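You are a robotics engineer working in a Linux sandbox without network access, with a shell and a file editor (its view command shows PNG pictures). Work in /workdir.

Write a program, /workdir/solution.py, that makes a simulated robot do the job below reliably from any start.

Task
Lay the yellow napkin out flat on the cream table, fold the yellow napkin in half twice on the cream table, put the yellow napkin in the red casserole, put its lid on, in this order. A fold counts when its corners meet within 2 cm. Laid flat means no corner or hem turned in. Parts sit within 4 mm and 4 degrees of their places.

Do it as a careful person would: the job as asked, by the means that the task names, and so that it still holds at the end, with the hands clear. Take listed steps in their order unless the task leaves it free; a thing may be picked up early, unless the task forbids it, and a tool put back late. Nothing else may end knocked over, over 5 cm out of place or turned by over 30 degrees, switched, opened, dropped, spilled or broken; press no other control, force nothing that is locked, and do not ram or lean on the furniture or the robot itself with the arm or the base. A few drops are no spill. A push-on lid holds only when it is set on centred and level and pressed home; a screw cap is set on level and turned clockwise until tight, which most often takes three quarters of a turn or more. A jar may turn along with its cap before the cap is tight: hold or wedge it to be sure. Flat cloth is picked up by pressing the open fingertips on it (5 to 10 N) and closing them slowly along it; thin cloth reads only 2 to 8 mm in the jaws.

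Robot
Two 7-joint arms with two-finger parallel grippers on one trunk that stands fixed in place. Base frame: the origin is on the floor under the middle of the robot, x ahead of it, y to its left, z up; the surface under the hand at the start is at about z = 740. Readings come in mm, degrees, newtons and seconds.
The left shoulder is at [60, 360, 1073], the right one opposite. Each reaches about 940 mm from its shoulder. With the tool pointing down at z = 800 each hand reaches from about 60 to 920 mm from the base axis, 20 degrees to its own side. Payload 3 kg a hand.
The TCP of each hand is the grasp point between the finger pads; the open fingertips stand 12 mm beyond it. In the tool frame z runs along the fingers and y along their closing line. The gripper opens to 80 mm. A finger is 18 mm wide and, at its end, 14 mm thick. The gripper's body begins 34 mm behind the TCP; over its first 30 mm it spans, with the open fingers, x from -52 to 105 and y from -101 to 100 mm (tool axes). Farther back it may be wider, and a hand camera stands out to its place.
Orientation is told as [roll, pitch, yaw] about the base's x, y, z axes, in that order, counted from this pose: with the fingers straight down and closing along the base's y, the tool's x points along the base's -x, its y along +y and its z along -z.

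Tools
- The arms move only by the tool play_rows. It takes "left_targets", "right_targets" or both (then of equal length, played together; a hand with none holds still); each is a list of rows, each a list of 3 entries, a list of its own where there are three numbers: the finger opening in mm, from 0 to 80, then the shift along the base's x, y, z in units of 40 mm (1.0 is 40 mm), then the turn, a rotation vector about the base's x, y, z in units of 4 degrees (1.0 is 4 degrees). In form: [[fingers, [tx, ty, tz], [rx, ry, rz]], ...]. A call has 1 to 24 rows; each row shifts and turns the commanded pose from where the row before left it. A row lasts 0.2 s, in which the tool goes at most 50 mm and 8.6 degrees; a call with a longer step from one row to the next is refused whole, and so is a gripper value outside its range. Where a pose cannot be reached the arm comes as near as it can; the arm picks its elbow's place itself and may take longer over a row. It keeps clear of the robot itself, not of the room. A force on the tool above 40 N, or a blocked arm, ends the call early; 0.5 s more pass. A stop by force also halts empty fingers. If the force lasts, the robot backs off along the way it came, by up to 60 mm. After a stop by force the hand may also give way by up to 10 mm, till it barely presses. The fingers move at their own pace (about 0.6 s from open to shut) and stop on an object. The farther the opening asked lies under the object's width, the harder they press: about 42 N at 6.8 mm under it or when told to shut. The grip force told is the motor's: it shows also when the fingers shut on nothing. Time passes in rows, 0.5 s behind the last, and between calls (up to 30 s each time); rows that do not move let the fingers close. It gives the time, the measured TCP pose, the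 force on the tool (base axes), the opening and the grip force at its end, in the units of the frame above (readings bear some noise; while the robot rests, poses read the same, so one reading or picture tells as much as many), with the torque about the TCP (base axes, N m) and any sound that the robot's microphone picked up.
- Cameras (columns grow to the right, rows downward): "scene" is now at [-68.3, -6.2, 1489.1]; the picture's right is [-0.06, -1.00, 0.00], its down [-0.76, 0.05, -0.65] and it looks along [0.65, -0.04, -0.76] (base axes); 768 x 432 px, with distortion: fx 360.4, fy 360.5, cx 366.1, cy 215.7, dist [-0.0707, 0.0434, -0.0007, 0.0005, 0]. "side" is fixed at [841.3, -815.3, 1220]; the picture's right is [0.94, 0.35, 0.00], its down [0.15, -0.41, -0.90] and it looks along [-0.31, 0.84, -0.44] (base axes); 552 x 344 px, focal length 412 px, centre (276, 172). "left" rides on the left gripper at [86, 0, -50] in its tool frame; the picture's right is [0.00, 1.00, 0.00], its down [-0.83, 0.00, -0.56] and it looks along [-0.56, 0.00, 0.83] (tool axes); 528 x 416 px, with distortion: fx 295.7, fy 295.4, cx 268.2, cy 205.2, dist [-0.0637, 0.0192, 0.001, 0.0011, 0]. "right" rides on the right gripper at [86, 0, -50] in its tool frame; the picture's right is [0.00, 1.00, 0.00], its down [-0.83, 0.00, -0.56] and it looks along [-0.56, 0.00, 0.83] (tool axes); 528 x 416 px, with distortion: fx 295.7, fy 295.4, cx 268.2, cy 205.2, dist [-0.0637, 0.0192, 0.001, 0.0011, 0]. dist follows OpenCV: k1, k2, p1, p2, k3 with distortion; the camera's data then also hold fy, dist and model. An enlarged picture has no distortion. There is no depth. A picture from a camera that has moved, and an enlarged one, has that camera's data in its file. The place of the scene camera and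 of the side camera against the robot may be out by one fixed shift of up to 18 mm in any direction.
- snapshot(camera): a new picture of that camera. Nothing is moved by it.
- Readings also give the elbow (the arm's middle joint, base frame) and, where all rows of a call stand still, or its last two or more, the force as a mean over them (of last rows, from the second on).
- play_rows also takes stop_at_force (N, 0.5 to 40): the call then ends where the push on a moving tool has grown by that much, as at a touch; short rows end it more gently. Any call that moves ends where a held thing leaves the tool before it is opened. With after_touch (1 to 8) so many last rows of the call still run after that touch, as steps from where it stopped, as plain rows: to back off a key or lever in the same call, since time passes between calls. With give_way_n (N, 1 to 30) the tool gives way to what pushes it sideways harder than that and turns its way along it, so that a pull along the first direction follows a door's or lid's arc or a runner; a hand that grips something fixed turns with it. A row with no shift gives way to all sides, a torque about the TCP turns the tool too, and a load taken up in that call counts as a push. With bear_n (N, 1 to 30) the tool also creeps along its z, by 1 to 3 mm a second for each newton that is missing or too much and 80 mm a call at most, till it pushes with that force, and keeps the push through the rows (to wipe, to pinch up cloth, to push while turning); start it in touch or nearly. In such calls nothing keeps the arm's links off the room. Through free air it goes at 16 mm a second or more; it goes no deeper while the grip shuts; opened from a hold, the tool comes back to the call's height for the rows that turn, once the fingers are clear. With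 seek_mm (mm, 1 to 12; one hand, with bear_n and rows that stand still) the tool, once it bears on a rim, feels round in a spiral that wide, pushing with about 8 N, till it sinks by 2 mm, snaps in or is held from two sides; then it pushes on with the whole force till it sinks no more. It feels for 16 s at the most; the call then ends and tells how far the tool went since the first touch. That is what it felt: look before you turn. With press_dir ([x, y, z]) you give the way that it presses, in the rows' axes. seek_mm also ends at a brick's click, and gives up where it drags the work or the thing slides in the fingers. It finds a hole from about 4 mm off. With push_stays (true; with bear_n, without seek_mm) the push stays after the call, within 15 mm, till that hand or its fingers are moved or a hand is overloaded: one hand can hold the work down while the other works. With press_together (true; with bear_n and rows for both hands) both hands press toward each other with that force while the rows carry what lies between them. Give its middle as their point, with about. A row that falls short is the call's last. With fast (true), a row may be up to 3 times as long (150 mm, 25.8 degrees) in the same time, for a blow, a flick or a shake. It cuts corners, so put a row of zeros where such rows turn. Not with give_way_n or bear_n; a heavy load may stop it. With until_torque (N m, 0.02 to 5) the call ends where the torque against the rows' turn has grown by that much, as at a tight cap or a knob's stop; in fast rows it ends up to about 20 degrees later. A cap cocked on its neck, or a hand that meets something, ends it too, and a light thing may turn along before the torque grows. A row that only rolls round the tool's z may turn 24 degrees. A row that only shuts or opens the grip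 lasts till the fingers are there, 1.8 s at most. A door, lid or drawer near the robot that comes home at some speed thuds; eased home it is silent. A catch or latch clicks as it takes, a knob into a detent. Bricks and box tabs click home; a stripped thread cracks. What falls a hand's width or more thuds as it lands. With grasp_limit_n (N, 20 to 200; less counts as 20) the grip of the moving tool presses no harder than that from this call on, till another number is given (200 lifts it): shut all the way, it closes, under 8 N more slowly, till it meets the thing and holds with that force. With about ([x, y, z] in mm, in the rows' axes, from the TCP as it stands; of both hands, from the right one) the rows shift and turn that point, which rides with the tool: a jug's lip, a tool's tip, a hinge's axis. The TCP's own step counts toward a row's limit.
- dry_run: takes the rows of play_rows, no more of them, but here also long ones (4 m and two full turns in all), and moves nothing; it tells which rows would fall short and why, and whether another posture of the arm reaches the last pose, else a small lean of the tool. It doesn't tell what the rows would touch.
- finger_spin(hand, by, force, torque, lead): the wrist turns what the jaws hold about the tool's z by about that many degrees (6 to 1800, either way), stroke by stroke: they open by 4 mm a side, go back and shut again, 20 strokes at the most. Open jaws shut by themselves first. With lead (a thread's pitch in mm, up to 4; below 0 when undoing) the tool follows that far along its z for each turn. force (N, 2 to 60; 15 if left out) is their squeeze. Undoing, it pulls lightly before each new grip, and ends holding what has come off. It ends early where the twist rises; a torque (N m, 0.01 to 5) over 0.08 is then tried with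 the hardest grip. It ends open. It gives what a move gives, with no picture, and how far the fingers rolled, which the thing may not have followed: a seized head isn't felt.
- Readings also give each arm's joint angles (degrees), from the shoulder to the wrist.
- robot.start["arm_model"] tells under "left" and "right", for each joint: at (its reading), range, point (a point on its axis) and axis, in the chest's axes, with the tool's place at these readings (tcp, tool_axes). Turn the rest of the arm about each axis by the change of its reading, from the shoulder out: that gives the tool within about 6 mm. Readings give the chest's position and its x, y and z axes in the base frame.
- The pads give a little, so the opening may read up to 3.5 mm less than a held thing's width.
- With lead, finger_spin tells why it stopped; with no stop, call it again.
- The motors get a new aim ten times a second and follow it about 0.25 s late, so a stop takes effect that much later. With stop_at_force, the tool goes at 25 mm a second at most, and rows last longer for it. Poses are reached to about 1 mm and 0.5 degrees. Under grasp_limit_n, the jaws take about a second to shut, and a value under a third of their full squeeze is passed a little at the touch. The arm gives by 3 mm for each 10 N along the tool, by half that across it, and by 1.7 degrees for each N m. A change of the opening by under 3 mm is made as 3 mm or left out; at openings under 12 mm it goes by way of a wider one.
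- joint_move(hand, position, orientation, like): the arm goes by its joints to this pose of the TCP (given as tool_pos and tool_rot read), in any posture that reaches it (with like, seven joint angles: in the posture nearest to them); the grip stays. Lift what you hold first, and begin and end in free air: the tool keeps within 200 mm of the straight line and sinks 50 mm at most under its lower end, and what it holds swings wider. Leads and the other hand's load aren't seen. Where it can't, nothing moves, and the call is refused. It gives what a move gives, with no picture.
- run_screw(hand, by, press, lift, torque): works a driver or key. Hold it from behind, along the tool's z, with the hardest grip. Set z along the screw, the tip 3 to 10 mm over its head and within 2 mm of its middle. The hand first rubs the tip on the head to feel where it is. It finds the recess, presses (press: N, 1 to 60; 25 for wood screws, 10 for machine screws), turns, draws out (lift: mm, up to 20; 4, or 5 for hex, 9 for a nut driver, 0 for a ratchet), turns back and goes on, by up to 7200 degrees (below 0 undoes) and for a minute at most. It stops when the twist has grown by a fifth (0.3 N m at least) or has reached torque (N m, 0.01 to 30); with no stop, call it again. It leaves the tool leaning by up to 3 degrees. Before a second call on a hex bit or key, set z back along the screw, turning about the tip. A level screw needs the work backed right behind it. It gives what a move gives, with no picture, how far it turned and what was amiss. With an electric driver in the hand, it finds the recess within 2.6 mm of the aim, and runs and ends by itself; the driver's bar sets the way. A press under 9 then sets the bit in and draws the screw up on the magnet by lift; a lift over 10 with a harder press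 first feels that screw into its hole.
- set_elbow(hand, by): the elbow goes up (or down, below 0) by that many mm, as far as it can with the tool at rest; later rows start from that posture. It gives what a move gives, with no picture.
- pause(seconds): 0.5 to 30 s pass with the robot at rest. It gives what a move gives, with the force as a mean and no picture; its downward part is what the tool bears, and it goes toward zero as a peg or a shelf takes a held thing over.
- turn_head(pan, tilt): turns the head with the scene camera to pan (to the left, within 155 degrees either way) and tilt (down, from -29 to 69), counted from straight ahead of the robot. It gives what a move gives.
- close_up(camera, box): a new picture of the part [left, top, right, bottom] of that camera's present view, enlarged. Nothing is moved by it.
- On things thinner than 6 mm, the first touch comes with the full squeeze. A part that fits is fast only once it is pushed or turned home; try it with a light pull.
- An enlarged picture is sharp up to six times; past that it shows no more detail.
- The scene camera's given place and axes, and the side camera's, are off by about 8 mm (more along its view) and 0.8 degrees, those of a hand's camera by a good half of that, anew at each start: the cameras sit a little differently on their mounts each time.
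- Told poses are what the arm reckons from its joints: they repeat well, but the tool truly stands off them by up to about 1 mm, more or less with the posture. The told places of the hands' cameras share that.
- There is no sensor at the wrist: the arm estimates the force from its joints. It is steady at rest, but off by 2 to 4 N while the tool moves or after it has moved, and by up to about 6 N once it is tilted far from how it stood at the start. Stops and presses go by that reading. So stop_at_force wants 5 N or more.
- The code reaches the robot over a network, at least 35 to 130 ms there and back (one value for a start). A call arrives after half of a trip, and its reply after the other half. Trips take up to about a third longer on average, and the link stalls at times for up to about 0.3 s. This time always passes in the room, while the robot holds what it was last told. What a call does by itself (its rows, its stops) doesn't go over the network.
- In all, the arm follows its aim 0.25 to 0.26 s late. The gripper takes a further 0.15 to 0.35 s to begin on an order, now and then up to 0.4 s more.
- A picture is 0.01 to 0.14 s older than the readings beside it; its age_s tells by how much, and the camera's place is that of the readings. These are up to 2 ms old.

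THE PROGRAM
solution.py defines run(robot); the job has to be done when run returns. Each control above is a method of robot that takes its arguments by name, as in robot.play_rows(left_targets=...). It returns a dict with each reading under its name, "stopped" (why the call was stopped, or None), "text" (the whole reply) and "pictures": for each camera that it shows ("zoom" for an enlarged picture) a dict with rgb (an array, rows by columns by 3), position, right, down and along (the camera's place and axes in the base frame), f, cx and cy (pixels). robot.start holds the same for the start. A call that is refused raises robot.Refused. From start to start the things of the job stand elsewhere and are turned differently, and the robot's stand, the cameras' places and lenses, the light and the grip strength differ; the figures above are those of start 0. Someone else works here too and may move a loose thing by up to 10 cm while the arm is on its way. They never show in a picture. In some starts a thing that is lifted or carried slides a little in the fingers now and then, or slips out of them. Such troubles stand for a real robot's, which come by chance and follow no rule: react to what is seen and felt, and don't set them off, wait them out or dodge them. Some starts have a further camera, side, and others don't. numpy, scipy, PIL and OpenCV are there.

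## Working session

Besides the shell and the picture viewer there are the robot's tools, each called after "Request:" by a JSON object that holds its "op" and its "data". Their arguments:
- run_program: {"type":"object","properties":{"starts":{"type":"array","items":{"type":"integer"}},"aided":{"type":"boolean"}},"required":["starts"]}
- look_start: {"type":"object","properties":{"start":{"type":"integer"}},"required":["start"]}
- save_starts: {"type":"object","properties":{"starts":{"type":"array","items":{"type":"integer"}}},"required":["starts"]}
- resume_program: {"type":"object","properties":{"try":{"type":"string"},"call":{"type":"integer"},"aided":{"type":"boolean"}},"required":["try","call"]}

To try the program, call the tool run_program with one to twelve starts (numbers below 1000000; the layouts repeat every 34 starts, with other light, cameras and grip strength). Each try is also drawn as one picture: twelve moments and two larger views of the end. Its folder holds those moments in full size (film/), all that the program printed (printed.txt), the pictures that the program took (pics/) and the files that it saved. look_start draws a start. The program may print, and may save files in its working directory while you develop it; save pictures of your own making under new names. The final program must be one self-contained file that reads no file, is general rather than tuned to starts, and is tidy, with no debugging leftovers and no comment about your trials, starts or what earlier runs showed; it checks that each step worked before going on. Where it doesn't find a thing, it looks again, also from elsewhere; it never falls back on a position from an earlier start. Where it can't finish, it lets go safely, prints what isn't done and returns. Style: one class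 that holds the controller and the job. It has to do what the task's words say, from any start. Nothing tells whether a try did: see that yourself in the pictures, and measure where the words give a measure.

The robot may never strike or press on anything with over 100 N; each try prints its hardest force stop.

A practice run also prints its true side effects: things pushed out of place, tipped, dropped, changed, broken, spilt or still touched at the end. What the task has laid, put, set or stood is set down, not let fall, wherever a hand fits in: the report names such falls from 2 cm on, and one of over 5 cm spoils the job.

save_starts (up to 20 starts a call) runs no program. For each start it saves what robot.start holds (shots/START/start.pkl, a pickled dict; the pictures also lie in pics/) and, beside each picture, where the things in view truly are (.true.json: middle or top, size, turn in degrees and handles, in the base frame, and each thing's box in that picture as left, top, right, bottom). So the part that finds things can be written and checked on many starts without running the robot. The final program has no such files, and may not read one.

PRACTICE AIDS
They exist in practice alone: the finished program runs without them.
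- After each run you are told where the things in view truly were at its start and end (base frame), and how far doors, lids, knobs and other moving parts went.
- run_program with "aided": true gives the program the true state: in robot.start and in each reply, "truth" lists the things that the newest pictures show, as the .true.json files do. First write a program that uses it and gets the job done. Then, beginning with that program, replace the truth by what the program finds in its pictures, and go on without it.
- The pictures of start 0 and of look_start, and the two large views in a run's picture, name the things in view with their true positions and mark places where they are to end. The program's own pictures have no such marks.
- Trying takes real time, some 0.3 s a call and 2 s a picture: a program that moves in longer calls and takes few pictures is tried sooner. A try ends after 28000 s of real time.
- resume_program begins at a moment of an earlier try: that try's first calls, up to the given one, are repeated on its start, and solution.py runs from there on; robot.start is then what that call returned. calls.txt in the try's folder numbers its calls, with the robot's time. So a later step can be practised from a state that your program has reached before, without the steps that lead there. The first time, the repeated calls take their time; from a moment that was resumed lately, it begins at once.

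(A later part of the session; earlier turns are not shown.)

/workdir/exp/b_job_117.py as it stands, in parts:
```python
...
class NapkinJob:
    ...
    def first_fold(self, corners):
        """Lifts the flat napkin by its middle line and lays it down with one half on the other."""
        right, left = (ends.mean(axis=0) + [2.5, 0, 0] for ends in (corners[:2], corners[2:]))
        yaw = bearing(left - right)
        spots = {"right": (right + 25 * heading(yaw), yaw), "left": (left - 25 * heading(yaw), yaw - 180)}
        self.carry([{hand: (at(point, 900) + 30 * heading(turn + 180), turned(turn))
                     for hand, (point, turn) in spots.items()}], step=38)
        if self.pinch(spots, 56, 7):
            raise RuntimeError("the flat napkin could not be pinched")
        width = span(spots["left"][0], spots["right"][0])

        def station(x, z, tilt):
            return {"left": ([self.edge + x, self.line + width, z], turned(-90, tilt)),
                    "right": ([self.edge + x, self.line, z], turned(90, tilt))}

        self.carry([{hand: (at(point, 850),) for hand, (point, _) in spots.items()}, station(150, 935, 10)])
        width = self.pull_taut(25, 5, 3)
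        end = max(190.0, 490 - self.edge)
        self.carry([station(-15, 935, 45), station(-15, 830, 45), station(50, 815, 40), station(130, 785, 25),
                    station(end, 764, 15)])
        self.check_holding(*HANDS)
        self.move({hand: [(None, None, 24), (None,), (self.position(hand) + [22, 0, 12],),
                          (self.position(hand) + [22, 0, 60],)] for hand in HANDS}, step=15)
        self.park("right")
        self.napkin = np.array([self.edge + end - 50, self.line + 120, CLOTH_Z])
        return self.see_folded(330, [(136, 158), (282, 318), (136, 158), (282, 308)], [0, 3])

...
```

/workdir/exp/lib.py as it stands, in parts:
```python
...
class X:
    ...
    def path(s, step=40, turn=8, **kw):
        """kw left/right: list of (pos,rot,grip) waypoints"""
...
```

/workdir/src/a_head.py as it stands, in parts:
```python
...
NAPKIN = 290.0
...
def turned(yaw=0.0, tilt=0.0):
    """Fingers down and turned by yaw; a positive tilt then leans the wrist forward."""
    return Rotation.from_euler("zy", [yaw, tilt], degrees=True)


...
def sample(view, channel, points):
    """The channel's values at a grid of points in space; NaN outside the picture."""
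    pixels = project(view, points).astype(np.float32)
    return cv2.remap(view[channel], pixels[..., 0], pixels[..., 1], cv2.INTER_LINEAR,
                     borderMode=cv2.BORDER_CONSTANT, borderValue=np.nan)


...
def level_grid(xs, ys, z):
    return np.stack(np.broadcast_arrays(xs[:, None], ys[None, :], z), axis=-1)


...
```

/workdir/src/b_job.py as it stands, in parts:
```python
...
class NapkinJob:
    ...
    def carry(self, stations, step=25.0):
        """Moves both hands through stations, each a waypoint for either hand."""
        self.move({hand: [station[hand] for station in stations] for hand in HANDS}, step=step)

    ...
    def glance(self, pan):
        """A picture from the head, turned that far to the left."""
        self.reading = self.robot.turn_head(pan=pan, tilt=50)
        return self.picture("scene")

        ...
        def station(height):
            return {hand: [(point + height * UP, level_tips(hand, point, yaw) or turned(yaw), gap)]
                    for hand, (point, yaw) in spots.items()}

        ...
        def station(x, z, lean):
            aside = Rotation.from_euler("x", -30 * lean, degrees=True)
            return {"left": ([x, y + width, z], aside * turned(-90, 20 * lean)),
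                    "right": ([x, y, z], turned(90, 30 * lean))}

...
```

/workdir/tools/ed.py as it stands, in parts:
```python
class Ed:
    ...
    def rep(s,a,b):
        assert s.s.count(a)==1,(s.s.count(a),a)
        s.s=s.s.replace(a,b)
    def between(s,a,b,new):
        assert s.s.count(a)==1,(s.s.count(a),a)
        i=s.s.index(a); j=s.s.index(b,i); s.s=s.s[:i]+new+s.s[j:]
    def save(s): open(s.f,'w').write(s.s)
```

```bash
cd /workdir; sed -n 1,420p src/b_job.py
```

```text
# ---------------------------------------------------------------- the job

class NapkinJob:
    """Drives the two arms through the job. A step that does not work raises RuntimeError."""

    def __init__(self, robot):
        self.robot = robot
        self.troubles = (RuntimeError, robot.Refused)
        self.reading = robot.start
        self.opening = {hand: 80.0 for hand in HANDS}
        self.mount = {camera: np.zeros(6) for camera in HANDS + ("scene",)}
        self.pot = None
        self.pot_yaw = 0.0
        self.head_error = None
        self.edge = None
        self.line = None
        self.napkin = None
        self.lid = None
        self.steps_done = 0

    # ------------------------------------------------------------ moving

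    def position(self, hand):
        return np.array(self.reading[hand + "_tool_pos"], float)

    def rotation(self, hand):
        return Rotation.from_euler("xyz", self.reading[hand + "_tool_rot"], degrees=True)

    def gap(self, hand):
        return self.reading[hand + "_finger_gap"]

    def holds_cloth(self, hand):
        return self.opening[hand] == 0 and self.gap(hand) > 1.2

    def play(self, poses, **options):
        """Takes each hand through its (point, rotation, opening) poses, one a row; False if it ends
        at a touch that was asked for. It goes on where cloth only shifted in the fingers."""
        while len(next(iter(poses.values()))):
            targets = {}
            for hand, ahead in poses.items():
                behind = [(self.position(hand), self.rotation(hand), None)] + ahead[:23]
                targets[hand + "_targets"] = [
                    [opening, ((point - last) / 40).tolist(), ((rotation * was.inv()).as_rotvec(degrees=True) / 4).tolist()]
                    for (last, was, _), (point, rotation, opening) in zip(behind, ahead)]
            held = [hand for hand in poses if self.holds_cloth(hand)]
            self.reading = self.robot.play_rows(**targets, **options)
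            stop, done = self.reading["stopped"], 24
            if stop and "left the tool" in stop and held and all(map(self.holds_cloth, held)):
                done = int(re.search(r"row (\d+)", stop)[1])
            elif stop and "stop_at_force" in options:
                return False
            elif stop or "short by" in self.reading["text"]:
                raise RuntimeError(stop or "a pose was out of reach")
            poses = {hand: ahead[done:] for hand, ahead in poses.items()}
        return True

    def move(self, ways, step=38.0, turn=7.0, **options):
        """Takes the hands along their ways together. A waypoint is (point, rotation, opening),
        where None or a missing entry keeps what is."""
        poses = {hand: [] for hand in ways}
        last = {hand: (self.position(hand), self.rotation(hand)) for hand in ways}
        wanted = {hand: self.rotation(hand) for hand in ways}
        for waypoints in zip(*ways.values()):
            legs = {}
            for hand, waypoint in zip(ways, waypoints):
                point, rotation, opening = (tuple(waypoint) + (None, None))[:3]
                point = last[hand][0] if point is None else np.array(point, float)
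                wanted[hand] = wanted[hand] if rotation is None else rotation
                rotation = within_reach(hand, point, wanted[hand])
                self.opening[hand] = self.opening[hand] if opening is None else float(opening)
                legs[hand] = *last[hand], point - last[hand][0], (rotation * last[hand][1].inv()).as_rotvec()
                last[hand] = point, rotation
            count = max(1, *(int(np.ceil(max(np.linalg.norm(shift) / step, np.degrees(np.linalg.norm(spin)) / turn)))
                             for _, _, shift, spin in legs.values()))
            for hand, (point, rotation, shift, spin) in legs.items():
                poses[hand] += [(point + share * shift, Rotation.from_rotvec(share * spin) * rotation, self.opening[hand])
                                for share in np.arange(1, count + 1) / count]
        return self.play(poses, **options)

    def go(self, hand, *waypoints, **options):
        return self.move({hand: waypoints}, **options)

    def carry(self, stations, step=25.0):
        """Moves both hands through stations, each a waypoint for either hand."""
        self.move({hand: [station[hand] for station in stations] for hand in HANDS}, step=step)

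    def grip(self, hands, openings, **options):
        """Takes the fingers through the openings while the hands stand still."""
        self.opening.update({hand: float(openings[-1]) for hand in hands})
        self.play({hand: [(self.position(hand), self.rotation(hand), float(opening)) for opening in openings]
                   for hand in hands}, **options)

    def wait(self, seconds):
        self.reading = self.robot.pause(seconds=seconds)

    def take_posture(self, hand, point, posture):
        """Brings the arm back to the given joint angles if it has drifted from them, fingers down at the point."""
        if np.abs(np.subtract(self.reading[hand + "_joint angles"], posture)).max() > 18:
            with suppress(self.robot.Refused):
                self.reading = self.robot.joint_move(hand=hand, position=list(point), orientation=[0, 0, 0],
                                                     like=list(posture))

    def park(self, *hands):
        """Raises the hands and takes them out of each other's way."""
        ways = {hand: [(at(self.position(hand), max(self.position(hand)[2], 900)),), (PARK[hand], turned(), 80)]
                for hand in hands if np.linalg.norm(self.position(hand) - PARK[hand]) > 5}
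        if ways:
            with suppress(RuntimeError):
                self.move(ways)
        for hand in ways:
            self.take_posture(hand, PARK[hand].tolist(), PARK_POSTURE[hand])

    # ------------------------------------------------------------ looking

    def picture(self, camera):
        shot = self.robot.snapshot(camera=camera)["pictures"][camera]
        return remounted(with_colours(shot), self.mount[camera])

    def glance(self, pan):
        """A picture from the head, turned that far to the left."""
        self.reading = self.robot.turn_head(pan=pan, tilt=50)
        return self.picture("scene")

    def look(self, hand, target, height, yaw=0.0):
        """A picture of the target from that high over it, as straight down as the arm reaches."""
        for tilt in np.arange(CLEAR_VIEW_LEAN, -30, -2):
            rotation = turned(yaw) * turned(0, tilt)
            eye = target + height * (UP - np.tan(np.radians(CLEAR_VIEW_LEAN - tilt)) * heading(yaw))
            point = eye - rotation.apply(CAMERA_OFFSET)
            if stretch(hand, point, rotation) < 680:
                break
        here = self.position(hand)
        self.go(hand, (at(here, max(here[2], min(point[2], 880))),), (point, rotation, 80))
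        return self.picture(hand)

    def search(self, name, find):
        """Looks for a thing with the head's camera and then with the hands' until find(view) gives it."""
        self.park(*HANDS)
        for pan in (0, 35, -35):
            found = find(self.glance(pan))
            if found is not None:
                return found
        for hand, places in (("left", (700, 350, 50)), ("right", (-400, -100))):
            for y in places:
                for x in (420, 720):
                    found = find(self.look(hand, np.array([x, y, TABLE_Z]), 450))
                    if found is not None:
                        self.park(hand)
                        return found
            self.park(hand)
        raise RuntimeError(f"the {name} is nowhere to be seen")

    def sight_rim(self, hand, shift, height, yaw):
        """Looks at the casserole from above, notes its place and gives the view and the rim's pixels."""
        for _ in range(3):
            view = self.look(hand, self.pot + shift, height, yaw)
            if rim := find_rim(view):
                self.pot, self.pot_yaw, pixels = rim
                return view, pixels
            self.pot, self.pot_yaw = self.search("casserole", seek_rim)
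        raise RuntimeError("the casserole's rim is not clear to see")

    def calibrate(self, hand):
        """Finds how the hand's camera sits on its mount, from four views of the casserole's rim."""
        for _ in range(3):
            sightings = [self.sight_rim(hand, np.array([0, y, 0]), height, yaw)
                         for y, height, yaw in ((60, 320, -55), (-60, 270, -55), (-60, 320, 55), (60, 270, 55))]
            middle, yaw, mount, misfit = fit_rim(sightings, self.pot, self.pot_yaw, free_mount=True)
            if misfit < 1.5:
                self.pot, self.pot_yaw, self.mount[hand] = middle, yaw, mount
                return
        raise RuntimeError("the views of the casserole do not agree")

    def survey(self):
        """Finds the casserole and the table's edge, and chooses the free place to work at."""
        self.pot, self.pot_yaw = self.search("casserole", seek_rim)
        self.calibrate("right")
        self.park("right")
        self.calibrate("left")
        self.head_error = self.pot - self.search("casserole", seek_rim)[0]
        self.line = max(275.0, self.pot[1] + 230)
        for x, y in ((370, 640), (330, 500), (450, 640)):
            self.edge = table_edge(self.look("left", np.array([x, y, TABLE_Z]), 330), y)
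            if self.edge is not None:
                return
        raise RuntimeError("the table's edge is not to be seen")

    def find_napkin(self):
        def middle(view):
            outline, _ = napkin_outline(view)
            if outline is not None and area(outline) > 4000 and np.abs(outline[:, :2]).max() < 1300:
                return box_around(outline)[0]
            return None

        self.napkin = self.search("napkin", middle)

    def see_napkin(self, height):
        """The view and the outline of the whole napkin, seen from straight above it."""
        for _ in range(4):
            hand, other = HANDS if self.napkin[1] > self.pot[1] else HANDS[::-1]
            self.park(other)
            view = self.look(hand, self.napkin, height)
            outline, whole = napkin_outline(view)
            if outline is None:
                self.find_napkin()
                continue
            aimed, self.napkin = self.napkin, box_around(outline)[0]
            if whole and span(aimed, self.napkin) < 0.2 * height:
                return view, outline
            height = min(height + (0 if whole else 40), 480)
        raise RuntimeError("the napkin is not in view")

    # ------------------------------------------------------------ handling cloth

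    def pinch(self, spots, gap, force, feel=False):
        """Presses the open fingertips on the cloth and closes them; gives the hands that caught none.
        A spot is a point on the cloth and the hand's yaw. With feel, the cloth may lie in a heap."""
        def station(height):
            return {hand: [(point + height * UP, level_tips(hand, point, yaw) or turned(yaw), gap)]
                    for hand, (point, yaw) in spots.items()}

        over = max(self.position(hand)[2] - point[2] for hand, (point, _) in spots.items())
        self.move(station(np.clip(over, 40, 110)))
        self.move(station(50 if feel else 27))
        self.move(station(15), **({"step": 5, "stop_at_force": 12} if feel else {}))
        self.grip(spots, [gap] * 3, bear_n=force)
        with suppress(RuntimeError):
            self.grip(spots, list(range(gap - 6, 11, -6)) + [0, 0], bear_n=force)
            self.move({hand: [(self.position(hand) + 14 * UP,)] for hand in spots}, step=15)
        return [hand for hand in spots if not self.holds_cloth(hand)]

    def pinch_up(self, hand, point, yaw):
        """Pinches flat cloth at the point with one hand, a little wider and harder after a miss."""
        for attempt in range(3):
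            if not self.pinch({hand: (point, yaw)}, 48 + 5 * attempt, 7 + attempt):
                return True
            self.go(hand, (self.position(hand) + 25 * UP, None, 48))
        return False

    def pull_taut(self, most, force, slack):
        """Draws the left hand away until the cloth between the hands is taut; gives their distance."""
        away = heading(bearing(self.position("left") - self.position("right")))
        self.go("left", (self.position("left") + away * most,), step=5, stop_at_force=force)
        self.go("left", (self.position("left") - away * slack,))
        self.check_holding(*HANDS)
        return span(self.position("left"), self.position("right"))

    def check_holding(self, *hands):
        for hand in hands:
            if not self.holds_cloth(hand):
                raise RuntimeError(f"the {hand} hand does not hold the napkin")

    def slide(self, point, yaw, way, gap):
        """Slides the folded napkin over the table under the left hand's open fingertips, as far as it will go."""
        self.go("left", (at(point, TABLE_Z + 110), turned(yaw), gap), (at(point, TABLE_Z + 30),),
                (at(point, TABLE_Z + 18),))
        with suppress(RuntimeError):
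            self.grip(["left"], [gap] * 3, bear_n=7.5)
            for place, yaw in way:
                self.go("left", (at(place, self.position("left")[2]), turned(yaw)), step=20, turn=4, bear_n=7.5)
        self.go("left", (at(self.position("left"), TABLE_Z + 60),))

    def take_overhang(self, y, tilt):
        """Lifts what hangs over the table's near edge on the left hand's lower finger and grips it at that tilt."""
        def lower_tip_at(x, z, opening=80, tilt=-75):
            rotation = turned(90, tilt)
            tip, axis = np.array([self.edge + x, y, TABLE_Z + z]), fingers(rotation)
            return tip - FINGERTIP * axis + np.cross(axis, heading(90)) * opening / 2, rotation, opening

        self.go("left", ([self.edge + 90, y, 900], turned(90), 80), lower_tip_at(-45, 40),
                lower_tip_at(-60, -50), lower_tip_at(-9, -50), step=30)
        self.go("left", lower_tip_at(-9, -20), lower_tip_at(-9, 2, 56), lower_tip_at(-9, 2, 56, tilt), step=8)
        self.go("left", *[lower_tip_at(-9, 2, opening, tilt) for opening in [48, 40, 32, 24, 16, 0, 0, 0]], step=30)
        self.check_holding("left")

    def lay_down(self, hand):
        """Draws the hanging napkin on to the free table toward the robot and lets go of it there."""
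        here, x = self.position(hand), self.edge + 90
        y, yaw = (FOLDING_LANE - 20, -90) if hand == "left" else (self.line, 0)
        self.go(hand, (at(here, max(here[2], 860)),), ([500, (here[1] + y) / 2, 1200], turned(yaw)),
                ([x + 250, y, 1150],), ([x + 240, y, 1060],), ([x + 150, y, 900],), ([x + 30, y, 785],),
                ([x, y, TABLE_Z + 28],), step=30)
        self.go(hand, (None, None, 36), (None,), ([x - 15, y, TABLE_Z + 80],), step=15)
        self.napkin = np.array([x + 130, y, CLOTH_Z])

    def let_go(self):
        """Sets down whatever cloth the hands hold and takes them clear of the table."""
        for hand in HANDS:
            here, axis = self.position(hand), fingers(self.rotation(hand))
            on_table = here[0] > self.edge + 20 and here[2] < TABLE_Z + 45
            if on_table or not self.holds_cloth(hand) or self.holds_cloth(OTHER[hand]):
                with suppress(*self.troubles):
                    self.grip([hand], [max(40, self.opening[hand])] * 2)
                    self.go(hand, (here - 50 * axis,))
        self.park(*[hand for hand in HANDS if not self.holds_cloth(hand)])
        for hand in HANDS:
            if self.holds_cloth(hand):
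                with suppress(*self.troubles):
                    self.lay_down(hand)
                self.park(hand)

    # ------------------------------------------------------------ laying the napkin flat

    def spots_to_pinch(self, view, outline):
        """(merit, point, yaw) of places to pinch: near the napkin's corners and, failing those, anywhere on it."""
        def covered(points):
            return bool((sample(view, "yellow", np.array([points])) > 0.2).all())

        def fits(point, yaw):
            body = point + level_grid(np.linspace(-105, 52, 8), np.linspace(-101, 101, 9), 0) @ turned(yaw).as_matrix().T
            return point[0] > self.edge + 20 and off_square(body, self.pot, self.pot_yaw, RIM_HALF + 20).min() > 0

        on_table = [(2 * (corner["real"] > REAL) + corner["real"] / 4 + min(corner["straight"][across], 100) / 400,
                     corner["point"] + 22 * corner[along] + 33 * corner[across], bearing(corner[along]))
                    for corner in outline_corners(view, outline)
                    for along, across in (("back", "onward"), ("onward", "back"))]
        middle = box_around(outline)[0]
        on_table += [(-2, point, yaw) for point in outline[::25] * 0.6 + middle * 0.4 for yaw in (0, 90)
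                     if covered([point + 24 * way * heading(yaw + 90) for way in (-1, 1)])]
        spots = [spot for spot in on_table if fits(spot[1], spot[2]) and fits(spot[1], spot[2] + 180)]
        for yaw in self.pot_yaw + np.array([0, 90, 180, 270]):
            for along in range(-60, 61, 20):
                point = self.pot + RIM_HALF * heading(yaw) + along * heading(yaw + 90)
                if covered([point + shift * heading(yaw + 90) for shift in (-32, 0, 32)]):
                    spots.append((-4, point, yaw))
        return spots + [(-6, at(self.pot, POT_FLOOR_Z + 2), self.pot_yaw + 45)] * covered([at(self.pot, POT_FLOOR_Z)])

    def pick_up(self):
        """Pinches up the napkin, by a corner if it shows one; gives the hand that holds it."""
        missed = []
        for attempt in range(9):
            choices = [(merit + (hand == "right") - point[0] / 1000 - sum(span(point, old) < 25 for old in missed),
                        hand, point, wrap(yaw, 180, bearing(point - SHOULDER[hand])))
                       for merit, point, yaw in self.spots_to_pinch(*self.see_napkin(420))
                       for hand in HANDS if level_tips(hand, point, yaw) is not None]
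            if not choices:
                raise RuntimeError("no hand can get at the napkin")
            _, hand, point, yaw = max(choices, key=lambda choice: choice[0])
            self.park(OTHER[hand])
            with suppress(*self.troubles):
                if not self.pinch({hand: (point, yaw)}, 48, 7 + attempt % 3, feel=True):
                    return hand
            self.let_go()
            missed.append(point)
        raise RuntimeError("the napkin could not be pinched up")

    def take_hanging_tip(self, holder, twist):
        """One hand lets the napkin hang and the other takes its lowest tip; gives the length between.
        After a miss the napkin is turned. Its tip is best taken edge-on, where it is hard to see,
        so the last sighting is turned along with it."""
        taker, here = OTHER[holder], self.position(holder)
        hook, level = sided(holder, 520, 60, 1310), turned(-90 * SIDE[taker]) * turned(0, -80)
        self.park(taker)
        self.go(holder, (at(here, max(830, here[2])),), ([520, here[1] * 0.7, max(1150, here[2])],))
        self.move({holder: [(hook, turned()), (None,)],
                   taker: [(sided(taker, 520, 480, 1050), turned(-45 * SIDE[taker]), 80),
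                           (sided(taker, 600, 260, 990), level)]})
        self.take_posture(holder, hook.tolist(), HOOK_POSTURE[holder])
        offset = None
        for attempt in range(6):
            turn = turned(40 * SIDE[holder] * ((2 * attempt + twist) % 3))
            self.move({holder: [(None, turn)], taker: [(sided(taker, 610, 170, 980), level, 80)]})
            self.wait(2)
            views = []
            for x in (610, 530, 450):
                self.go(taker, (sided(taker, x, 170, 980),))
                views.append(self.picture(taker))
            self.check_holding(holder)
            if (tip := hanging_tip(views, hook)) is not None:
                offset = turn.inv().apply(tip - hook)
            if offset is None:
                continue
            spot = hook + turn.apply(offset) + (22 + 2 * attempt) * UP + 9 * fingers(level)
            self.go(taker, (spot - 80 * fingers(level),), (spot,), step=30)
            self.grip([taker], [0, 0])
            if self.holds_cloth(taker):
                return float(np.linalg.norm(offset)) - 2 * attempt
            self.go(taker, (None, None, 80), (spot - 120 * fingers(level),))
        raise RuntimeError("the hanging napkin's tip could not be taken")

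    def hand_over(self, holder, length):
        """Leaves the napkin to the hand that took its tip, so that it unfolds as it hangs anew."""
        taker = OTHER[holder]
        self.move({taker: [(sided(taker, 500, 60, 1170), turned(-90 * SIDE[taker]) * turned(0, -45))],
                   holder: [(sided(taker, 500, 60 - 0.85 * length, 1190), turned())]}, step=30)
        self.grip([holder], [50] * 3)
        self.move({taker: [(sided(taker, 500, 120, 1220), turned(-90 * SIDE[taker]))],
                   holder: [(self.position(holder) + sided(holder, 0, 80, 30),)]}, step=30)
        self.check_holding(taker)
        return taker

    def lay_triangle(self, holder, width):
        """Lays the napkin down from two opposite corners, so that a third one points away; gives that one."""
        taker, x, y = OTHER[holder], self.edge + 80, self.line
        self.move({holder: [(sided(holder, 500, 90, 1220),)],
                   taker: [([500, self.position(taker)[1] + 150 * SIDE[taker], 1030],
                            turned(-90 * SIDE[taker]) * turned(0, -45))]}, step=35)
        way = [(x + 275, 1060), (x + 265, 1010), (x + 190, 940), (x + 50, 790), (x, TABLE_Z + 24)]
        aside = Rotation.from_euler("x", 16, degrees=True) * turned(30)
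        self.move({"left": [([480, 40 + width / 2, 1100], turned(-90))] + [([a, y + width, z],) for a, z in way],
                   "right": [([480, 40 - width / 2, 1100], aside)] + [([a, y, z],) for a, z in way]}, step=35)
        self.check_holding("right")
        self.grip(["left"], [36, 36])
        self.napkin = np.array([x + 80, y + 190, CLOTH_Z])
        view = self.look("left", self.napkin, 380)
        outline, _ = napkin_outline(view)
        held = self.position("right")
        for corner in [] if outline is None else outline_corners(view, outline):
            hem = corner["point"] - held
            if corner["real"] > REAL and 205 < span(corner["point"], held) < 320 \
                    and hem[0] > 100 and hem @ corner["back"] < -200:
                return corner
        return None

    def spread(self, corner):
        """Holds the napkin by one hem and, if it hangs as a whole sheet, lays it down so that the pinched
        corners hang over the table's edge. Else it is left to the right hand."""
        spot = corner["point"] + 22 * corner["back"] + 33 * corner["onward"]
```

```bash
cd /workdir; sed -n 416,730p src/b_job.py; cat src/dev.py; cat tools/build.sh; cat tools/ed.py
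```

```text
    def spread(self, corner):
        """Holds the napkin by one hem and, if it hangs as a whole sheet, lays it down so that the pinched
        corners hang over the table's edge. Else it is left to the right hand."""
        spot = corner["point"] + 22 * corner["back"] + 33 * corner["onward"]
        if not self.pinch_up("left", spot, wrap(bearing(corner["back"]), 360, -90)):
            return False
        y, far = self.line, max(540.0, self.edge + 260)
        self.move({"left": [(at(spot, 850),), ([450, y + 215, 1050], turned(-90))],
                   "right": [(self.position("right") + 90 * UP,), ([450, y, 1050], turned(90))]}, step=30)
        width = self.pull_taut(50, 6, 2)

        def station(x, z, lean):
            aside = Rotation.from_euler("x", -30 * lean, degrees=True)
            return {"left": ([x, y + width, z], aside * turned(-90, 20 * lean)),
                    "right": ([x, y, z], turned(90, 30 * lean))}

        self.carry([station(far, 1040, 0)])
        self.wait(1)
        sheet = np.stack(np.broadcast_arrays(far, np.arange(y - 70, y + 330, 4), np.arange(720, 1080, 4)[:, None]), axis=-1)
        if 16 * (sample(self.glance(15), "yellow", sheet) > 0.16).sum() < 0.64 * NAPKIN ** 2:
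            self.carry([station(far - 40, 1150, 0)])
            self.grip(["left"], [50] * 3)
            self.go("left", (self.position("left") + [0, 90, 30],))
            return False
        self.carry([station(far - 10, 1000, 0), station(far - 90, 915, 0), station(self.edge + 88, 820, 0.6),
                    station(self.edge + 14, 778, 1)], step=20)
        self.grip(HANDS, [30, 50, 50])
        self.move({hand: [(self.position(hand) + [-25, 0, 15],), (self.position(hand) + [-10, 0, 70],),
                          (self.position(hand) + [170, 0, 160],)] for hand in HANDS})
        self.napkin = np.array([self.edge + 90, y + 120, CLOTH_Z])
        self.park("right")
        return True

    def draw_in(self):
        """Presses on the two far corners and draws the overhanging hem on to the table."""
        _, outline = self.see_napkin(380)
        spots = {}
        for hand, side in (("left", 1), ("right", -1)):
            corner = outline[np.argmax(outline @ heading(45 * side))]
            point = corner + 36 * heading(bearing(self.napkin - corner))
            point[1] = max(point[1], self.pot[1] + 235)
            spots[hand] = point, turned(-90 * side, 5 + 5 * side)
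        for z in (900, TABLE_Z + 30, TABLE_Z + 17):
            self.move({hand: [(at(point, z), rotation, 14)] for hand, (point, rotation) in spots.items()})
        self.grip(HANDS, [14] * 3, bear_n=6)
        x = max(self.edge + NAPKIN + 5, 570)
        self.move({hand: [([x, point[1], self.position(hand)[2]], rotation)]
                   for hand, (point, rotation) in spots.items()}, step=12, bear_n=6)
        self.move({hand: [(self.position(hand) + 80 * UP,)] for hand in HANDS})
        self.park("right")
        self.napkin = np.array([x - 120, self.napkin[1], CLOTH_Z])

    def lay_flat(self):
        """Opens the napkin in the air and spreads it on the table; gives its four corners."""
        holder = self.pick_up()
        for twist in range(6):
            length = self.take_hanging_tip(holder, twist)
            if length < 335 or self.gap(holder) > 5:
                holder = self.hand_over(holder, length)
                continue
            holder, corner = "right", self.lay_triangle(holder, length - 22)
            if corner is not None and self.spread(corner):
                break
        else:
            raise RuntimeError("the napkin does not open")
        self.draw_in()
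        corners = flat_corners(*self.see_napkin(400))
        if corners is None:
            raise RuntimeError("the napkin does not lie flat")
        return corners

    # ------------------------------------------------------------ folding

    def see_folded(self, height, sides, meetings):
        """The folded napkin's corners, anticlockwise from the near right one, and its yaw.
        The meetings number those of its corners at which the napkin's own have to meet."""
        self.wait(1)
        view, outline = self.see_napkin(height)
        corners, yaw = box_corners(outline, 0)
        tops = [stripe_corner(view, corners[k], heading(yaw + 90 * k), heading(yaw + 90 * k + 90), 24)[0]
                for k in meetings]
        print('  tops', [round(span(top, corners[k])) for k, top in zip(meetings, tops)])
        if not folded_to(outline, corners, sides) or max(map(span, tops, corners[meetings])) > 19:
            raise RuntimeError("the fold's corners do not meet")
        return corners, yaw

    def first_fold(self, corners):
        """Lifts the flat napkin by its middle line and lays it down with one half on the other."""
        right, left = (ends.mean(axis=0) + [4.5, 0, 0] for ends in (corners[:2], corners[2:]))
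        yaw = bearing(left - right)
        spots = {"right": (right + 25 * heading(yaw), yaw), "left": (left - 25 * heading(yaw), yaw - 180)}
        self.carry([{hand: (at(point, 900) + 30 * heading(turn + 180), turned(turn))
                     for hand, (point, turn) in spots.items()}], step=38)
        if self.pinch(spots, 56, 7):
            raise RuntimeError("the flat napkin could not be pinched")
        width = span(spots["left"][0], spots["right"][0])

        def station(x, z, tilt):
            return {"left": ([self.edge + x, self.line + width, z], turned(-90, tilt)),
                    "right": ([self.edge + x, self.line, z], turned(90, tilt))}

        self.carry([{hand: (at(point, 850),) for hand, (point, _) in spots.items()}, station(150, 935, 10)])
        width = self.pull_taut(25, 5, 3)
        end = max(190.0, 490 - self.edge)
        self.carry([station(-15, 935, 45), station(-15, 830, 45), station(50, 815, 40), station(130, 785, 25),
                    station(end, 764, 15)])
        self.check_holding(*HANDS)
        self.move({hand: [(None, None, 24), (None,), (self.position(hand) + [22, 0, 12],),
                          (self.position(hand) + [22, 0, 60],)] for hand in HANDS}, step=15)
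        self.park("right")
        self.napkin = np.array([self.edge + end - 50, self.line + 120, CLOTH_Z])
        return self.see_folded(330, [(136, 158), (282, 318), (136, 158), (282, 308)], [0, 3])[0]

    def line_up_strip(self, corners):
        """Slides the strip round until one end hangs over the table's edge; gives the two ends of its open side."""
        y, goal = FOLDING_LANE, self.edge + STRIP - OVERHANG
        for _ in range(7):
            far, near = corners[[0, 3]]
            yaw = bearing(near - far) % 360 - 90
            if abs(yaw - 90) < 2.5 and abs(far[0] - goal) < 4:
                return near, far
            along, way = 148, [([goal - 149, y], 90)]
            if yaw < 55:
                along, way = 170, [([self.edge + 230, y - 90], 55), ([self.edge + 170, y], 90), ([goal - 174, y], 90)]
            self.slide(far + 68 * heading(yaw) + along * heading(yaw + 90), yaw, way, 80)
            self.napkin = np.array([goal - NAPKIN / 2, y, CLOTH_Z])
            _, outline = self.see_napkin(350)
            _, sides, angle = box_around(outline)
            corners, _ = box_corners(outline, wrap(angle + 90 * np.argmin(sides), 180, 45))
        raise RuntimeError("the strip does not lie square to the table's edge")

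    def second_fold(self, near, far):
        """Takes the strip's overhanging end near its corners and lays them on those of the far end.
        As the hand opens, its rear finger tips the pinched hem forward."""
        y, overhang = near[1] + 45, self.edge + STRIP - far[0]
        self.take_overhang(y, -75)
        start, end = self.edge - 5, far[0] - overhang - 10.5
        arc = []
        for share in np.arange(1, 9) / 8:
            rotation = turned(90, -75 + 105 * share)
            tip = np.array([start + (end - start) * (1 - np.cos(np.pi * share)) / 2, y + (far - near)[1] * share,
                            CLOTH_Z + 20 * share + 0.4 * (end - start) * np.sin(np.pi * share)])
            arc.append((tip - FINGERTIP * fingers(rotation), rotation))
        self.go("left", *arc, (tip + (FINGERTIP - 1) * UP, turned(90)), step=20)
        self.check_holding("left")
        here = self.position("left")
        self.go("left", (None, None, 14), (here + [12, 0, 0], None, 36), (here + [28, 0, 0], None, 60),
                (here + [42, 0, 4],), (here + [46, 0, 60],), step=16)
        self.napkin = np.array([far[0] - 70, FOLDING_LANE, CLOTH_Z])
        corners, yaw = self.see_folded(280, [(132, 156), (138, 161), (136, 164), (138, 174)], [1])
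        if span(corners[1], far) > 14:
            raise RuntimeError("the upper half reaches past the lower one")
        return corners, yaw

    # ------------------------------------------------------------ the casserole

    def over_pot(self, left, z):
        """A waypoint over the casserole, that far to the left of its middle."""
        return at(self.pot + left * heading(self.pot_yaw + 90), z), turned(self.pot_yaw)

    def line_up_square(self, corners, yaw):
        """Slides the folded napkin until its second fold reaches over the table's edge; gives that fold's middle."""
        goal = self.edge - 30
        fold = corners[[1, 2]].mean(axis=0) - 152 * heading(yaw)
        self.napkin = np.array([goal + 90, FOLDING_LANE, CLOTH_Z])
        for _ in range(4):
            self.slide(fold + 95 * heading(yaw), yaw, [([goal + 95, FOLDING_LANE], 0)], 60)
            _, outline = self.see_napkin(300)
            corners, yaw = box_corners(outline, 0)
            fold = corners[[0, 3]].mean(axis=0)
            print('  overhang', self.edge - fold[0], self.edge - outline[:, 0].min(), yaw)
            if abs(fold[0] - goal) < 5 and abs(yaw) < 6:
                return fold
        raise RuntimeError("the napkin's fold does not lie along the table's edge")

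    def stow(self, fold):
        """Takes the folded napkin by its second fold and lays it in the casserole, the open side first.
        Gripping it a little bent makes up for part of the shift between its layers as it is laid down."""
        self.take_overhang(fold[1], -62)
        here = self.position("left")
        self.go("left", (here + [30, 0, 60], turned(90, -55)), ([self.edge + 110, here[1], 900], turned(90, -15)),
                ([470, 500, 1000], turned(45)), step=25)
        for _ in range(4):
            self.go("left", self.over_pot(130, 1000), step=25)
            seen = seek_rim(self.glance(0))
            if seen is None or span(seen[0] + self.head_error, self.pot) < 18:
                break
            self.pot, self.pot_yaw = seen[0] + self.head_error, seen[1]
        self.go("left", self.over_pot(-45, 980), step=25)
        self.wait(1)
        self.check_holding("left")
        way = ((-50, 925), (-90, 888), (-82, 874), (-44, 855), (-2, 824), (22, 798), (34, 783))
        self.go("left", *[self.over_pot(*place) for place in way], step=12)
        self.go("left", (None, None, 14), (*self.over_pot(42, 783), 30), self.over_pot(58, 783),
                self.over_pot(58, 850), step=12)
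        self.napkin = at(self.pot, CLOTH_Z)
        view, _ = self.sight_rim("left", np.zeros(3), 270, 0)
        outline, _ = napkin_outline(view, POT_FLOOR_Z + 4)
        if outline is None or off_square(outline, self.pot, self.pot_yaw, RIM_HALF).max() > 0:
            raise RuntimeError("the napkin is not inside the casserole")
        if not folded_to(outline, box_corners(outline, self.pot_yaw)[0], [(135, 167)] * 4):
            raise RuntimeError("the napkin has not stayed folded")

    def see_lid(self, hand, place):
        """The middle of the lid's plate and its rotation, seen from above; None if it is not there."""
        view = self.look(hand, at(place, RIM_Z), 290)
        for z in (place[2], TABLE_Z + LID_PLATE, RIM_Z, TABLE_Z + 45):
            square = seek_square(view, z, hollow=False)
            pose = square and fit_lid(view, *square)
            if pose:
                return pose
        return None

    def find_lid(self):
        """The nearer hand and the lid's pose as it sees it."""
        for _ in range(4):
            if self.lid is None:
                self.lid = self.search("lid", lambda view: seek_square(view, TABLE_Z + LID_PLATE, hollow=False)
                                       or seek_square(view, RIM_Z, hollow=False))[0]
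            hand, other = HANDS if self.lid[1] > 0 else HANDS[::-1]
            self.park(other)
            pose = self.see_lid(hand, self.lid)
            aimed, self.lid = self.lid, pose and pose[0]
            if pose and span(aimed, self.lid) < 40:
                return hand, pose[1]
        raise RuntimeError("the lid is not clear to see")

    def move_lid(self, hand, turn, goal, goal_yaw):
        """Takes the lid by its knob and holds it level, with the middle of its plate just over the goal."""
        lean, yaw = lean_and_yaw(turn)
        if lean.magnitude() < np.radians(4):
            lean = Rotation.identity()
        knob = self.lid + lean.apply(UP) * LID_GRIP
        rotation = within_reach(hand, knob, lean * turned(bearing(knob - SHOULDER[hand]) / 2))
        axis = fingers(rotation)
        self.go(hand, (knob - 70 * axis, rotation, 66), (knob - 32 * axis,))
        if not self.go(hand, (knob,), step=5, stop_at_force=12):
            raise RuntimeError("the fingers did not get round the knob")
        self.grip([hand], [0, 0, 0])
        if abs(self.gap(hand) - KNOB) > 4:
            raise RuntimeError("the knob is not in the fingers")
        rotation = turned(wrap(goal_yaw - yaw, 90)) * lean.inv() * rotation
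        self.lid, seat = goal, goal + LID_GRIP * UP
        high = max(knob[2] + 20, RIM_Z + LID_PLATE + LID_GRIP + 20)
        self.go(hand, (at(knob, high), lean.inv() * self.rotation(hand)), (at(seat, high), rotation), step=25)
        self.go(hand, (seat + 22 * UP,), step=20)

    def release_lid(self, hand):
        """Lowers the lid, if the hand holds it, until it rests, and lets go of it."""
        if self.opening[hand] == 0 and self.gap(hand) > KNOB / 2:
            with suppress(*self.troubles):
                self.go(hand, (at(self.position(hand), TABLE_Z + LID_PLATE),), step=3, stop_at_force=8)
        with suppress(*self.troubles):
            self.grip([hand], [66, 66])
            self.go(hand, (self.position(hand) - 60 * fingers(self.rotation(hand)),))

    def put_lid_on(self):
        """Sets the lid on until it is seen to sit level and centred; now and then it is set aside
        for a fresh look at the casserole."""
        for attempt in range(12):
            hand, turn = self.find_lid()
            lean, yaw = lean_and_yaw(turn)
            seat = at(self.pot, RIM_Z - LID_SINK + LID_PLATE)
            if span(self.lid, seat) < 3.5 and abs(self.lid[2] - seat[2]) < 4 \
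                    and abs(wrap(yaw - self.pot_yaw, 90)) < 3 and lean.magnitude() < np.radians(1.8):
                return
            aside = attempt % 3 == 2 and span(self.lid, seat) < 220
            goal = np.array([500, self.pot[1] + 290, TABLE_Z + LID_PLATE]) if aside else seat
            try:
                self.move_lid(hand, turn, goal, self.pot_yaw)
            except self.troubles as trouble:
                print(f"Trying the lid again: {trouble}")
            self.release_lid(hand)
            if aside:
                self.sight_rim(hand, np.zeros(3), 270, 0)
        raise RuntimeError("the lid does not sit on the casserole")

    # ------------------------------------------------------------ the whole job

    def do_napkin(self):
        """Lays the napkin flat, folds it and stows it; starts over where a step goes wrong."""
        for _ in range(8):
            self.steps_done = 0
            self.find_napkin()
            try:
                flat = self.lay_flat()
                self.steps_done = 1
                strip = self.first_fold(flat)
                self.steps_done = 2
                square = self.second_fold(*self.line_up_strip(strip))
                self.steps_done = 3
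                self.stow(self.line_up_square(*square))
                self.steps_done = 4
                return
            except self.troubles as trouble:
                print(f"Starting over with the napkin: {trouble}.")
                self.let_go()
        raise RuntimeError("too many tries went wrong")

    def run(self):
        try:
            self.survey()
            self.do_napkin()
            self.put_lid_on()
            print("The napkin lies folded in the casserole and the lid is on.")
        except self.troubles as trouble:
            print(f"Stopped, as {trouble}. Not done: {', '.join(STEPS[self.steps_done:])}.")
        self.park(*HANDS)


def run(robot):
    NapkinJob(robot).run()


# ================================================================ development only
import pickle, traceback, sys, builtins
np.set_printoptions(precision=1, suppress=True, linewidth=200)
_log = open('log.txt', 'w')
def print(*a): builtins.print(*a, file=_log, flush=True)
class Spy:
    def __init__(s, robot): s.r = robot; s.start = robot.start; s.Refused = robot.Refused; s.truth = {}; s.t = 0; s.n = 0; s.keep(robot.start)
    def keep(s, o):
        t = o.get('truth')
        if t: s.truth.update({x['name']: x for x in (t['things'] if isinstance(t, dict) else t)})
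        s.t = o.get('t', s.t)
    def __getattr__(s, name):
        def call(**k):
            o = getattr(s.r, name)(**k); s.n += 1; s.keep(o)
            if o.get('stopped') and 'stop_at_force' not in k: print('STOP', s.n, round(s.t), o['stopped'][:150])
            if name != 'dry_run' and 'short by' in o.get('text', ''): print('SHORT', s.n, [l for l in o['text'].split('\n') if 'short by' in l][0][-110:], np.round(o['left_joint angles']), np.round(o['right_joint angles']))
            return o
        return call
def _oc(job):
    n = job.robot.truth.get('yellow napkin')
    return None if n is None else np.array(n['own_corners'], float)
def _state(job):
    n = job.robot.truth.get('yellow napkin')
    if n is None: return ''
    oc = _oc(job); D = np.linalg.norm(oc[:, None] - oc[None], axis=2)
    return f"open {n['lies_open']} top {n['top_z']:.0f} pair {np.sort(D + 999 * np.eye(4), 1)[:, 0].max():.0f} all {D.max():.0f} oc {oc.astype(int).tolist()}"
class Dev(NapkinJob):
    k = 0
    def picture(s, camera):
        v = super().picture(camera); s.k += 1
        f = sys._getframe(1); names = []
        while f and len(names) < 8:
            if f.f_code.co_name not in ('look', 'wrapped', 'see_napkin', 'see_folded', 'glance', '<listcomp>', 'picture'): names.append(f.f_code.co_name)
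            f = f.f_back
        tag = names[0]
        if tag == 'sight_rim' and names[1] == 'stow': tag = 'inpot'
        if tag != 'sight_rim' or SAVE_ALL:
            pickle.dump(({a: b for a, b in v.items() if a not in ('light', 'yellow', 'red')}, list(s.robot.truth.values())), open(f'v{s.k:02d}_{tag}_{camera}.pkl', 'wb'))
        if tag not in ('sight_rim', 'search', 'survey', 'see_lid') and not (tag == 'take_hanging_tip' and abs(v['eye'][0] - 450) > 30): print(f'  pic {s.k} call {s.robot.n} {tag}', _state(s))
        return v
_bc = box_corners
def box_corners(outline, yaw):
    c, y = _bc(outline, yaw); print('  box', c[:, :2].round().astype(int).tolist(), np.linalg.norm(c - np.roll(c, -1, 0), axis=1).round(), round(area(outline) / area(c), 3)); return c, y
def _wrap(name):
    inner = getattr(NapkinJob, name)
    def wrapped(s, *a, **k):
        try: r = inner(s, *a, **k)
        except Exception as e:
            if not getattr(e, 'seen', 0): print('FAIL', name, s.robot.n, round(s.robot.t), repr(e)[:160]); e.seen = 1
            raise
        extra = ''
        if name in ('calibrate', 'survey'): extra = f"pot {s.pot} {s.pot_yaw:.1f} true {s.robot.truth.get('hot box', {}).get('top')} edge {s.edge} mount {s.mount[a[0]] if a else ''}"
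        if name in ('pinch', 'take_overhang', 'take_hanging_tip', 'pull_taut'): extra = f"gaps {s.gap('left')} {s.gap('right')} L {s.position('left')} R {s.position('right')}"
        if name == 'find_lid': extra = f"{s.lid} {r[1].as_euler('zyx', degrees=True)} true { {k: v for k, v in s.robot.truth.get('red casserole lid', {}).items() if k in ('centre', 'yaw', 'tilt')} } pot {s.pot} {s.pot_yaw:.1f} {s.robot.truth.get('red casserole', {}).get('centre')}"
        if name == 'release_lid': extra = f'{s.position(a[0])}'
        if name in JOINTS: extra += f" q {np.round(s.reading['left_joint angles']).astype(int).tolist()} {np.round(s.reading['right_joint angles']).astype(int).tolist()}"
        if name == 'survey': print('STATE', repr(dict(mount={k: v.round(3).tolist() for k, v in s.mount.items()}, pot=s.pot.round(2).tolist(), pot_yaw=round(float(s.pot_yaw), 2), edge=float(s.edge), line=float(s.line), head_error=s.head_error.round(1).tolist())))
        print(name, s.robot.n, round(s.robot.t), '' if r is None or isinstance(r, (dict, tuple, np.ndarray)) else r, extra)
        return r
    setattr(Dev, name, wrapped)
for _n in 'calibrate survey lay_down let_go pinch pull_taut take_overhang take_hanging_tip pick_up hand_over find_lid lay_triangle spread draw_in lay_flat first_fold line_up_strip line_up_square second_fold stow release_lid put_lid_on'.split():
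    if hasattr(NapkinJob, _n): _wrap(_n)
SAVE_ALL = False
JOINTS = ('take_hanging_tip', 'spread', 'first_fold', 'second_fold', 'stow')
def restore(job, st):
    job.mount = {k: np.array(v) for k, v in st['mount'].items()}; job.pot = np.array(st['pot']); job.pot_yaw = st['pot_yaw']; job.edge = st['edge']; job.line = st['line']; job.head_error = np.array(st.get('head_error', [0, 0, 0.]))
    if 'left_tool_pos' not in job.reading: job.wait(0.5)
    for h in HANDS: job.opening[h] = 0.0 if job.reading[h + '_grasp_force'] > 5 else min(80.0, float(round(job.gap(h))))
    print('STATE', st)
def peek(job, tag, cam='scene'):
    o = job.robot.snapshot(camera=cam); oc = _oc(job); D = np.linalg.norm(oc[:, None] - oc[None], axis=2)
    print('  peek', job.robot.n, tag, 'all', int(D.max()), 'L', job.position('left').round(), round(job.gap('left'), 1), 'oc0', oc[0].astype(int).tolist(), 'rel', (oc[1:] - oc[0]).astype(int).tolist())
def trace(job, name):
    inner, play = getattr(job, name), job.play
    def spy(*a, **k):
        r = play(*a, **k); peek(job, name); return r
    def traced(*a):
        job.play = spy
        try: return inner(*a)
        finally: job.play = play
    setattr(job, name, traced)
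def start_no():
    import os
    m = re.search(r'start(\d+)', os.getcwd()); print('cwd', os.getcwd())
    return int(m[1]) if m else int(np.random.default_rng().integers(1000))
def run(robot):
    job = Dev(Spy(robot))
    try: DEV(job)
    except Exception: print('EXC', traceback.format_exc()[-600:])
def DEV(job): job.run()
#!/bin/bash
cd /workdir
if [ "$1" = final ]; then cat src/a_head.py src/b_job.py > solution.py; else (cat src/a_head.py src/b_job.py src/dev.py; echo "$1") > solution.py; fi
python3 -c "import ast;ast.parse(open('solution.py').read())"
class Ed:
    def __init__(s,f): s.f=f; s.s=open(f).read()
    def rep(s,a,b):
        assert s.s.count(a)==1,(s.s.count(a),a)
        s.s=s.s.replace(a,b)
    def between(s,a,b,new):
        assert s.s.count(a)==1,(s.s.count(a),a)
        i=s.s.index(a); j=s.s.index(b,i); s.s=s.s[:i]+new+s.s[j:]
    def save(s): open(s.f,'w').write(s.s)
```

```bash
cd /workdir; python3 - <<'E'
import sys; sys.path.insert(0,'tools')
from ed import Ed
e=Ed('src/b_job.py')
e.rep("[4.5, 0, 0]","[2.5, 0, 0]")
e.rep("y + (far - near)[1] * share,","y + drift * share,")
e.rep("start, end = self.edge - 5, far[0] - overhang - 10.5","start, end, drift = self.edge - 5, far[0] - overhang - 10.5, 0.65 * (far - near)[1] - 3")
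e.rep("        self.lid = None\n        self.steps_done","        self.lid = None\n        self.hem_was_turned = False\n        self.steps_done")
e.between("        sheet = np.stack(np.broadcast_arrays(far","            self.carry([station(far - 40","""        plane = np.broadcast_arrays(far, np.arange(y - 70, y + 330, 4), np.arange(720, 1080, 4)[:, None])
        sheet = 16 * (sample(self.glance(15), "yellow", np.stack(plane, axis=-1)) > 0.16).sum() / NAPKIN ** 2
        if sheet < 0.64:
""")
e.rep("""        self.carry([station(far - 10, 1000, 0), station(far - 90, 915, 0), station(self.edge + 88, 820, 0.6),
                    station(self.edge + 14, 778, 1)], step=20)
""","""        near = self.edge + (-14 if self.hem_was_turned and sheet > 0.71 else 14)
        self.carry([station(far - 10, 1000, 0), station(far - 90, 915, 0), station(near + 74, 820, 0.6),
                    station(near, 778, 1)], step=20)
""")
e.rep("""        corners hang over the table's edge. Else it is left to the right hand.\"\"\"""","""        corners hang over the table's edge, the farther if the hem has turned in before.
        Else it is left to the right hand.\"\"\"""")
e.rep("""        if corners is None:
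            raise RuntimeError("the napkin does not lie flat")""","""        if corners is None:
            self.hem_was_turned = True
            raise RuntimeError("the napkin does not lie flat")""")
e.save()
E
awk 'length>120{print FILENAME": "FNR": "length}' src/a_head.py src/b_job.py; tools/build.sh ''; cat tools/tab4.py; ls
```

```text
src/b_job.py: 46: 124
src/b_job.py: 79: 122
src/b_job.py: 313: 121
import re, sys, glob, numpy as np
for run in sys.argv[1:]:
  for d in sorted(glob.glob(f'runs/{run}_*')):
    L = open(d + '/log.txt').read().split('\n')
    out = ''
    for i, l in enumerate(L):
        if l.startswith('FAIL'): out += '\n      ' + l[:110]
        m = re.match(r'  pic \d+ call (\d+) (\w+) .* pair (\d+) all (\d+) oc (.*)', l)
        if not m: continue
        oc = np.array(eval(m[5])); b = re.match(r'  box (\[\[.*\]\]) \[(.*)\]', L[i + 1]); box = b and np.array(eval(b[1]))
        if m[2] == 'first_fold': out += f'\n   f1 {m[3]}'
        if m[2] == 'line_up_strip' and box is not None:
            o2 = oc; th = np.degrees(np.arctan2(*(box[0] - box[3])[::-1]))
        if m[2] == 'second_fold':
            far = np.argsort(-o2[:, 0])[:2]; near = np.argsort(o2[:, 0])[:2]
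            far = far[np.argsort(oc[far, 2], kind='stable')]; near = near[np.argsort(-o2[near, 2], kind='stable')]
            idx = [*far, *near]; o = oc[idx]
            out += f' th {th:+.1f} f2 {m[4]} {(o[1:, :2] - o[0, :2]).tolist()} {L[i + 2].strip()}'
        if m[2] == 'inpot':
            o = oc[idx]; r = o[1:, :2] - o[0, :2]
            gap = [x for x in L[:i] if x.startswith('take_overhang')][-1].split('gaps')[1].split()[0]
            out += f' gap {gap} POT {m[4]} {np.c_[-r[:, 1], r[:, 0]].tolist()}'
    print(d[5:], out.replace(', ', ','))
exp
pics
runs
shots
solution.py
src
start0
tools
view
```

```bash
cd /workdir; python3 - <<'E'
import sys; sys.path.insert(0,'tools')
from ed import Ed
e=Ed('src/b_job.py')
e.rep("""                targets[hand + "_targets"] = [
                    [opening, ((point - last) / 40).tolist(), ((rotation * was.inv()).as_rotvec(degrees=True) / 4).tolist()]
                    for (last, was, _), (point, rotation, opening) in zip(behind, ahead)]
""","""                targets[hand + "_targets"] = [
                    [opening, ((point - last) / 40).tolist(), ((turn * was.inv()).as_rotvec(degrees=True) / 4).tolist()]
                    for (last, was, _), (point, turn, opening) in zip(behind, ahead)]
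""")
e.rep("""                poses[hand] += [(point + share * shift, Rotation.from_rotvec(share * spin) * rotation, self.opening[hand])
                                for share in np.arange(1, count + 1) / count]
""","""                poses[hand] += [(point + part * shift, Rotation.from_rotvec(part * spin) * rotation, self.opening[hand])
                                for part in np.arange(1, count + 1) / count]
""")
e.rep("""            body = point + level_grid(np.linspace(-105, 52, 8), np.linspace(-101, 101, 9), 0) @ turned(yaw).as_matrix().T
""","""            footprint = level_grid(np.linspace(-105, 52, 8), np.linspace(-101, 101, 9), 0)
            body = point + footprint @ turned(yaw).as_matrix().T
""")
e.save()
E
awk 'length>120{print FILENAME": "FNR": "length}' src/a_head.py src/b_job.py; tools/build.sh ''; cat tools/last.sh
```

```text
#!/bin/bash
cd /workdir; d=$(ls -d runs/* | sort -V | tail -1); echo $d; grep -E "VARIANT|peek|box|FAIL|EXC|Error|overhang" $d/log.txt | cut -c1-160
```

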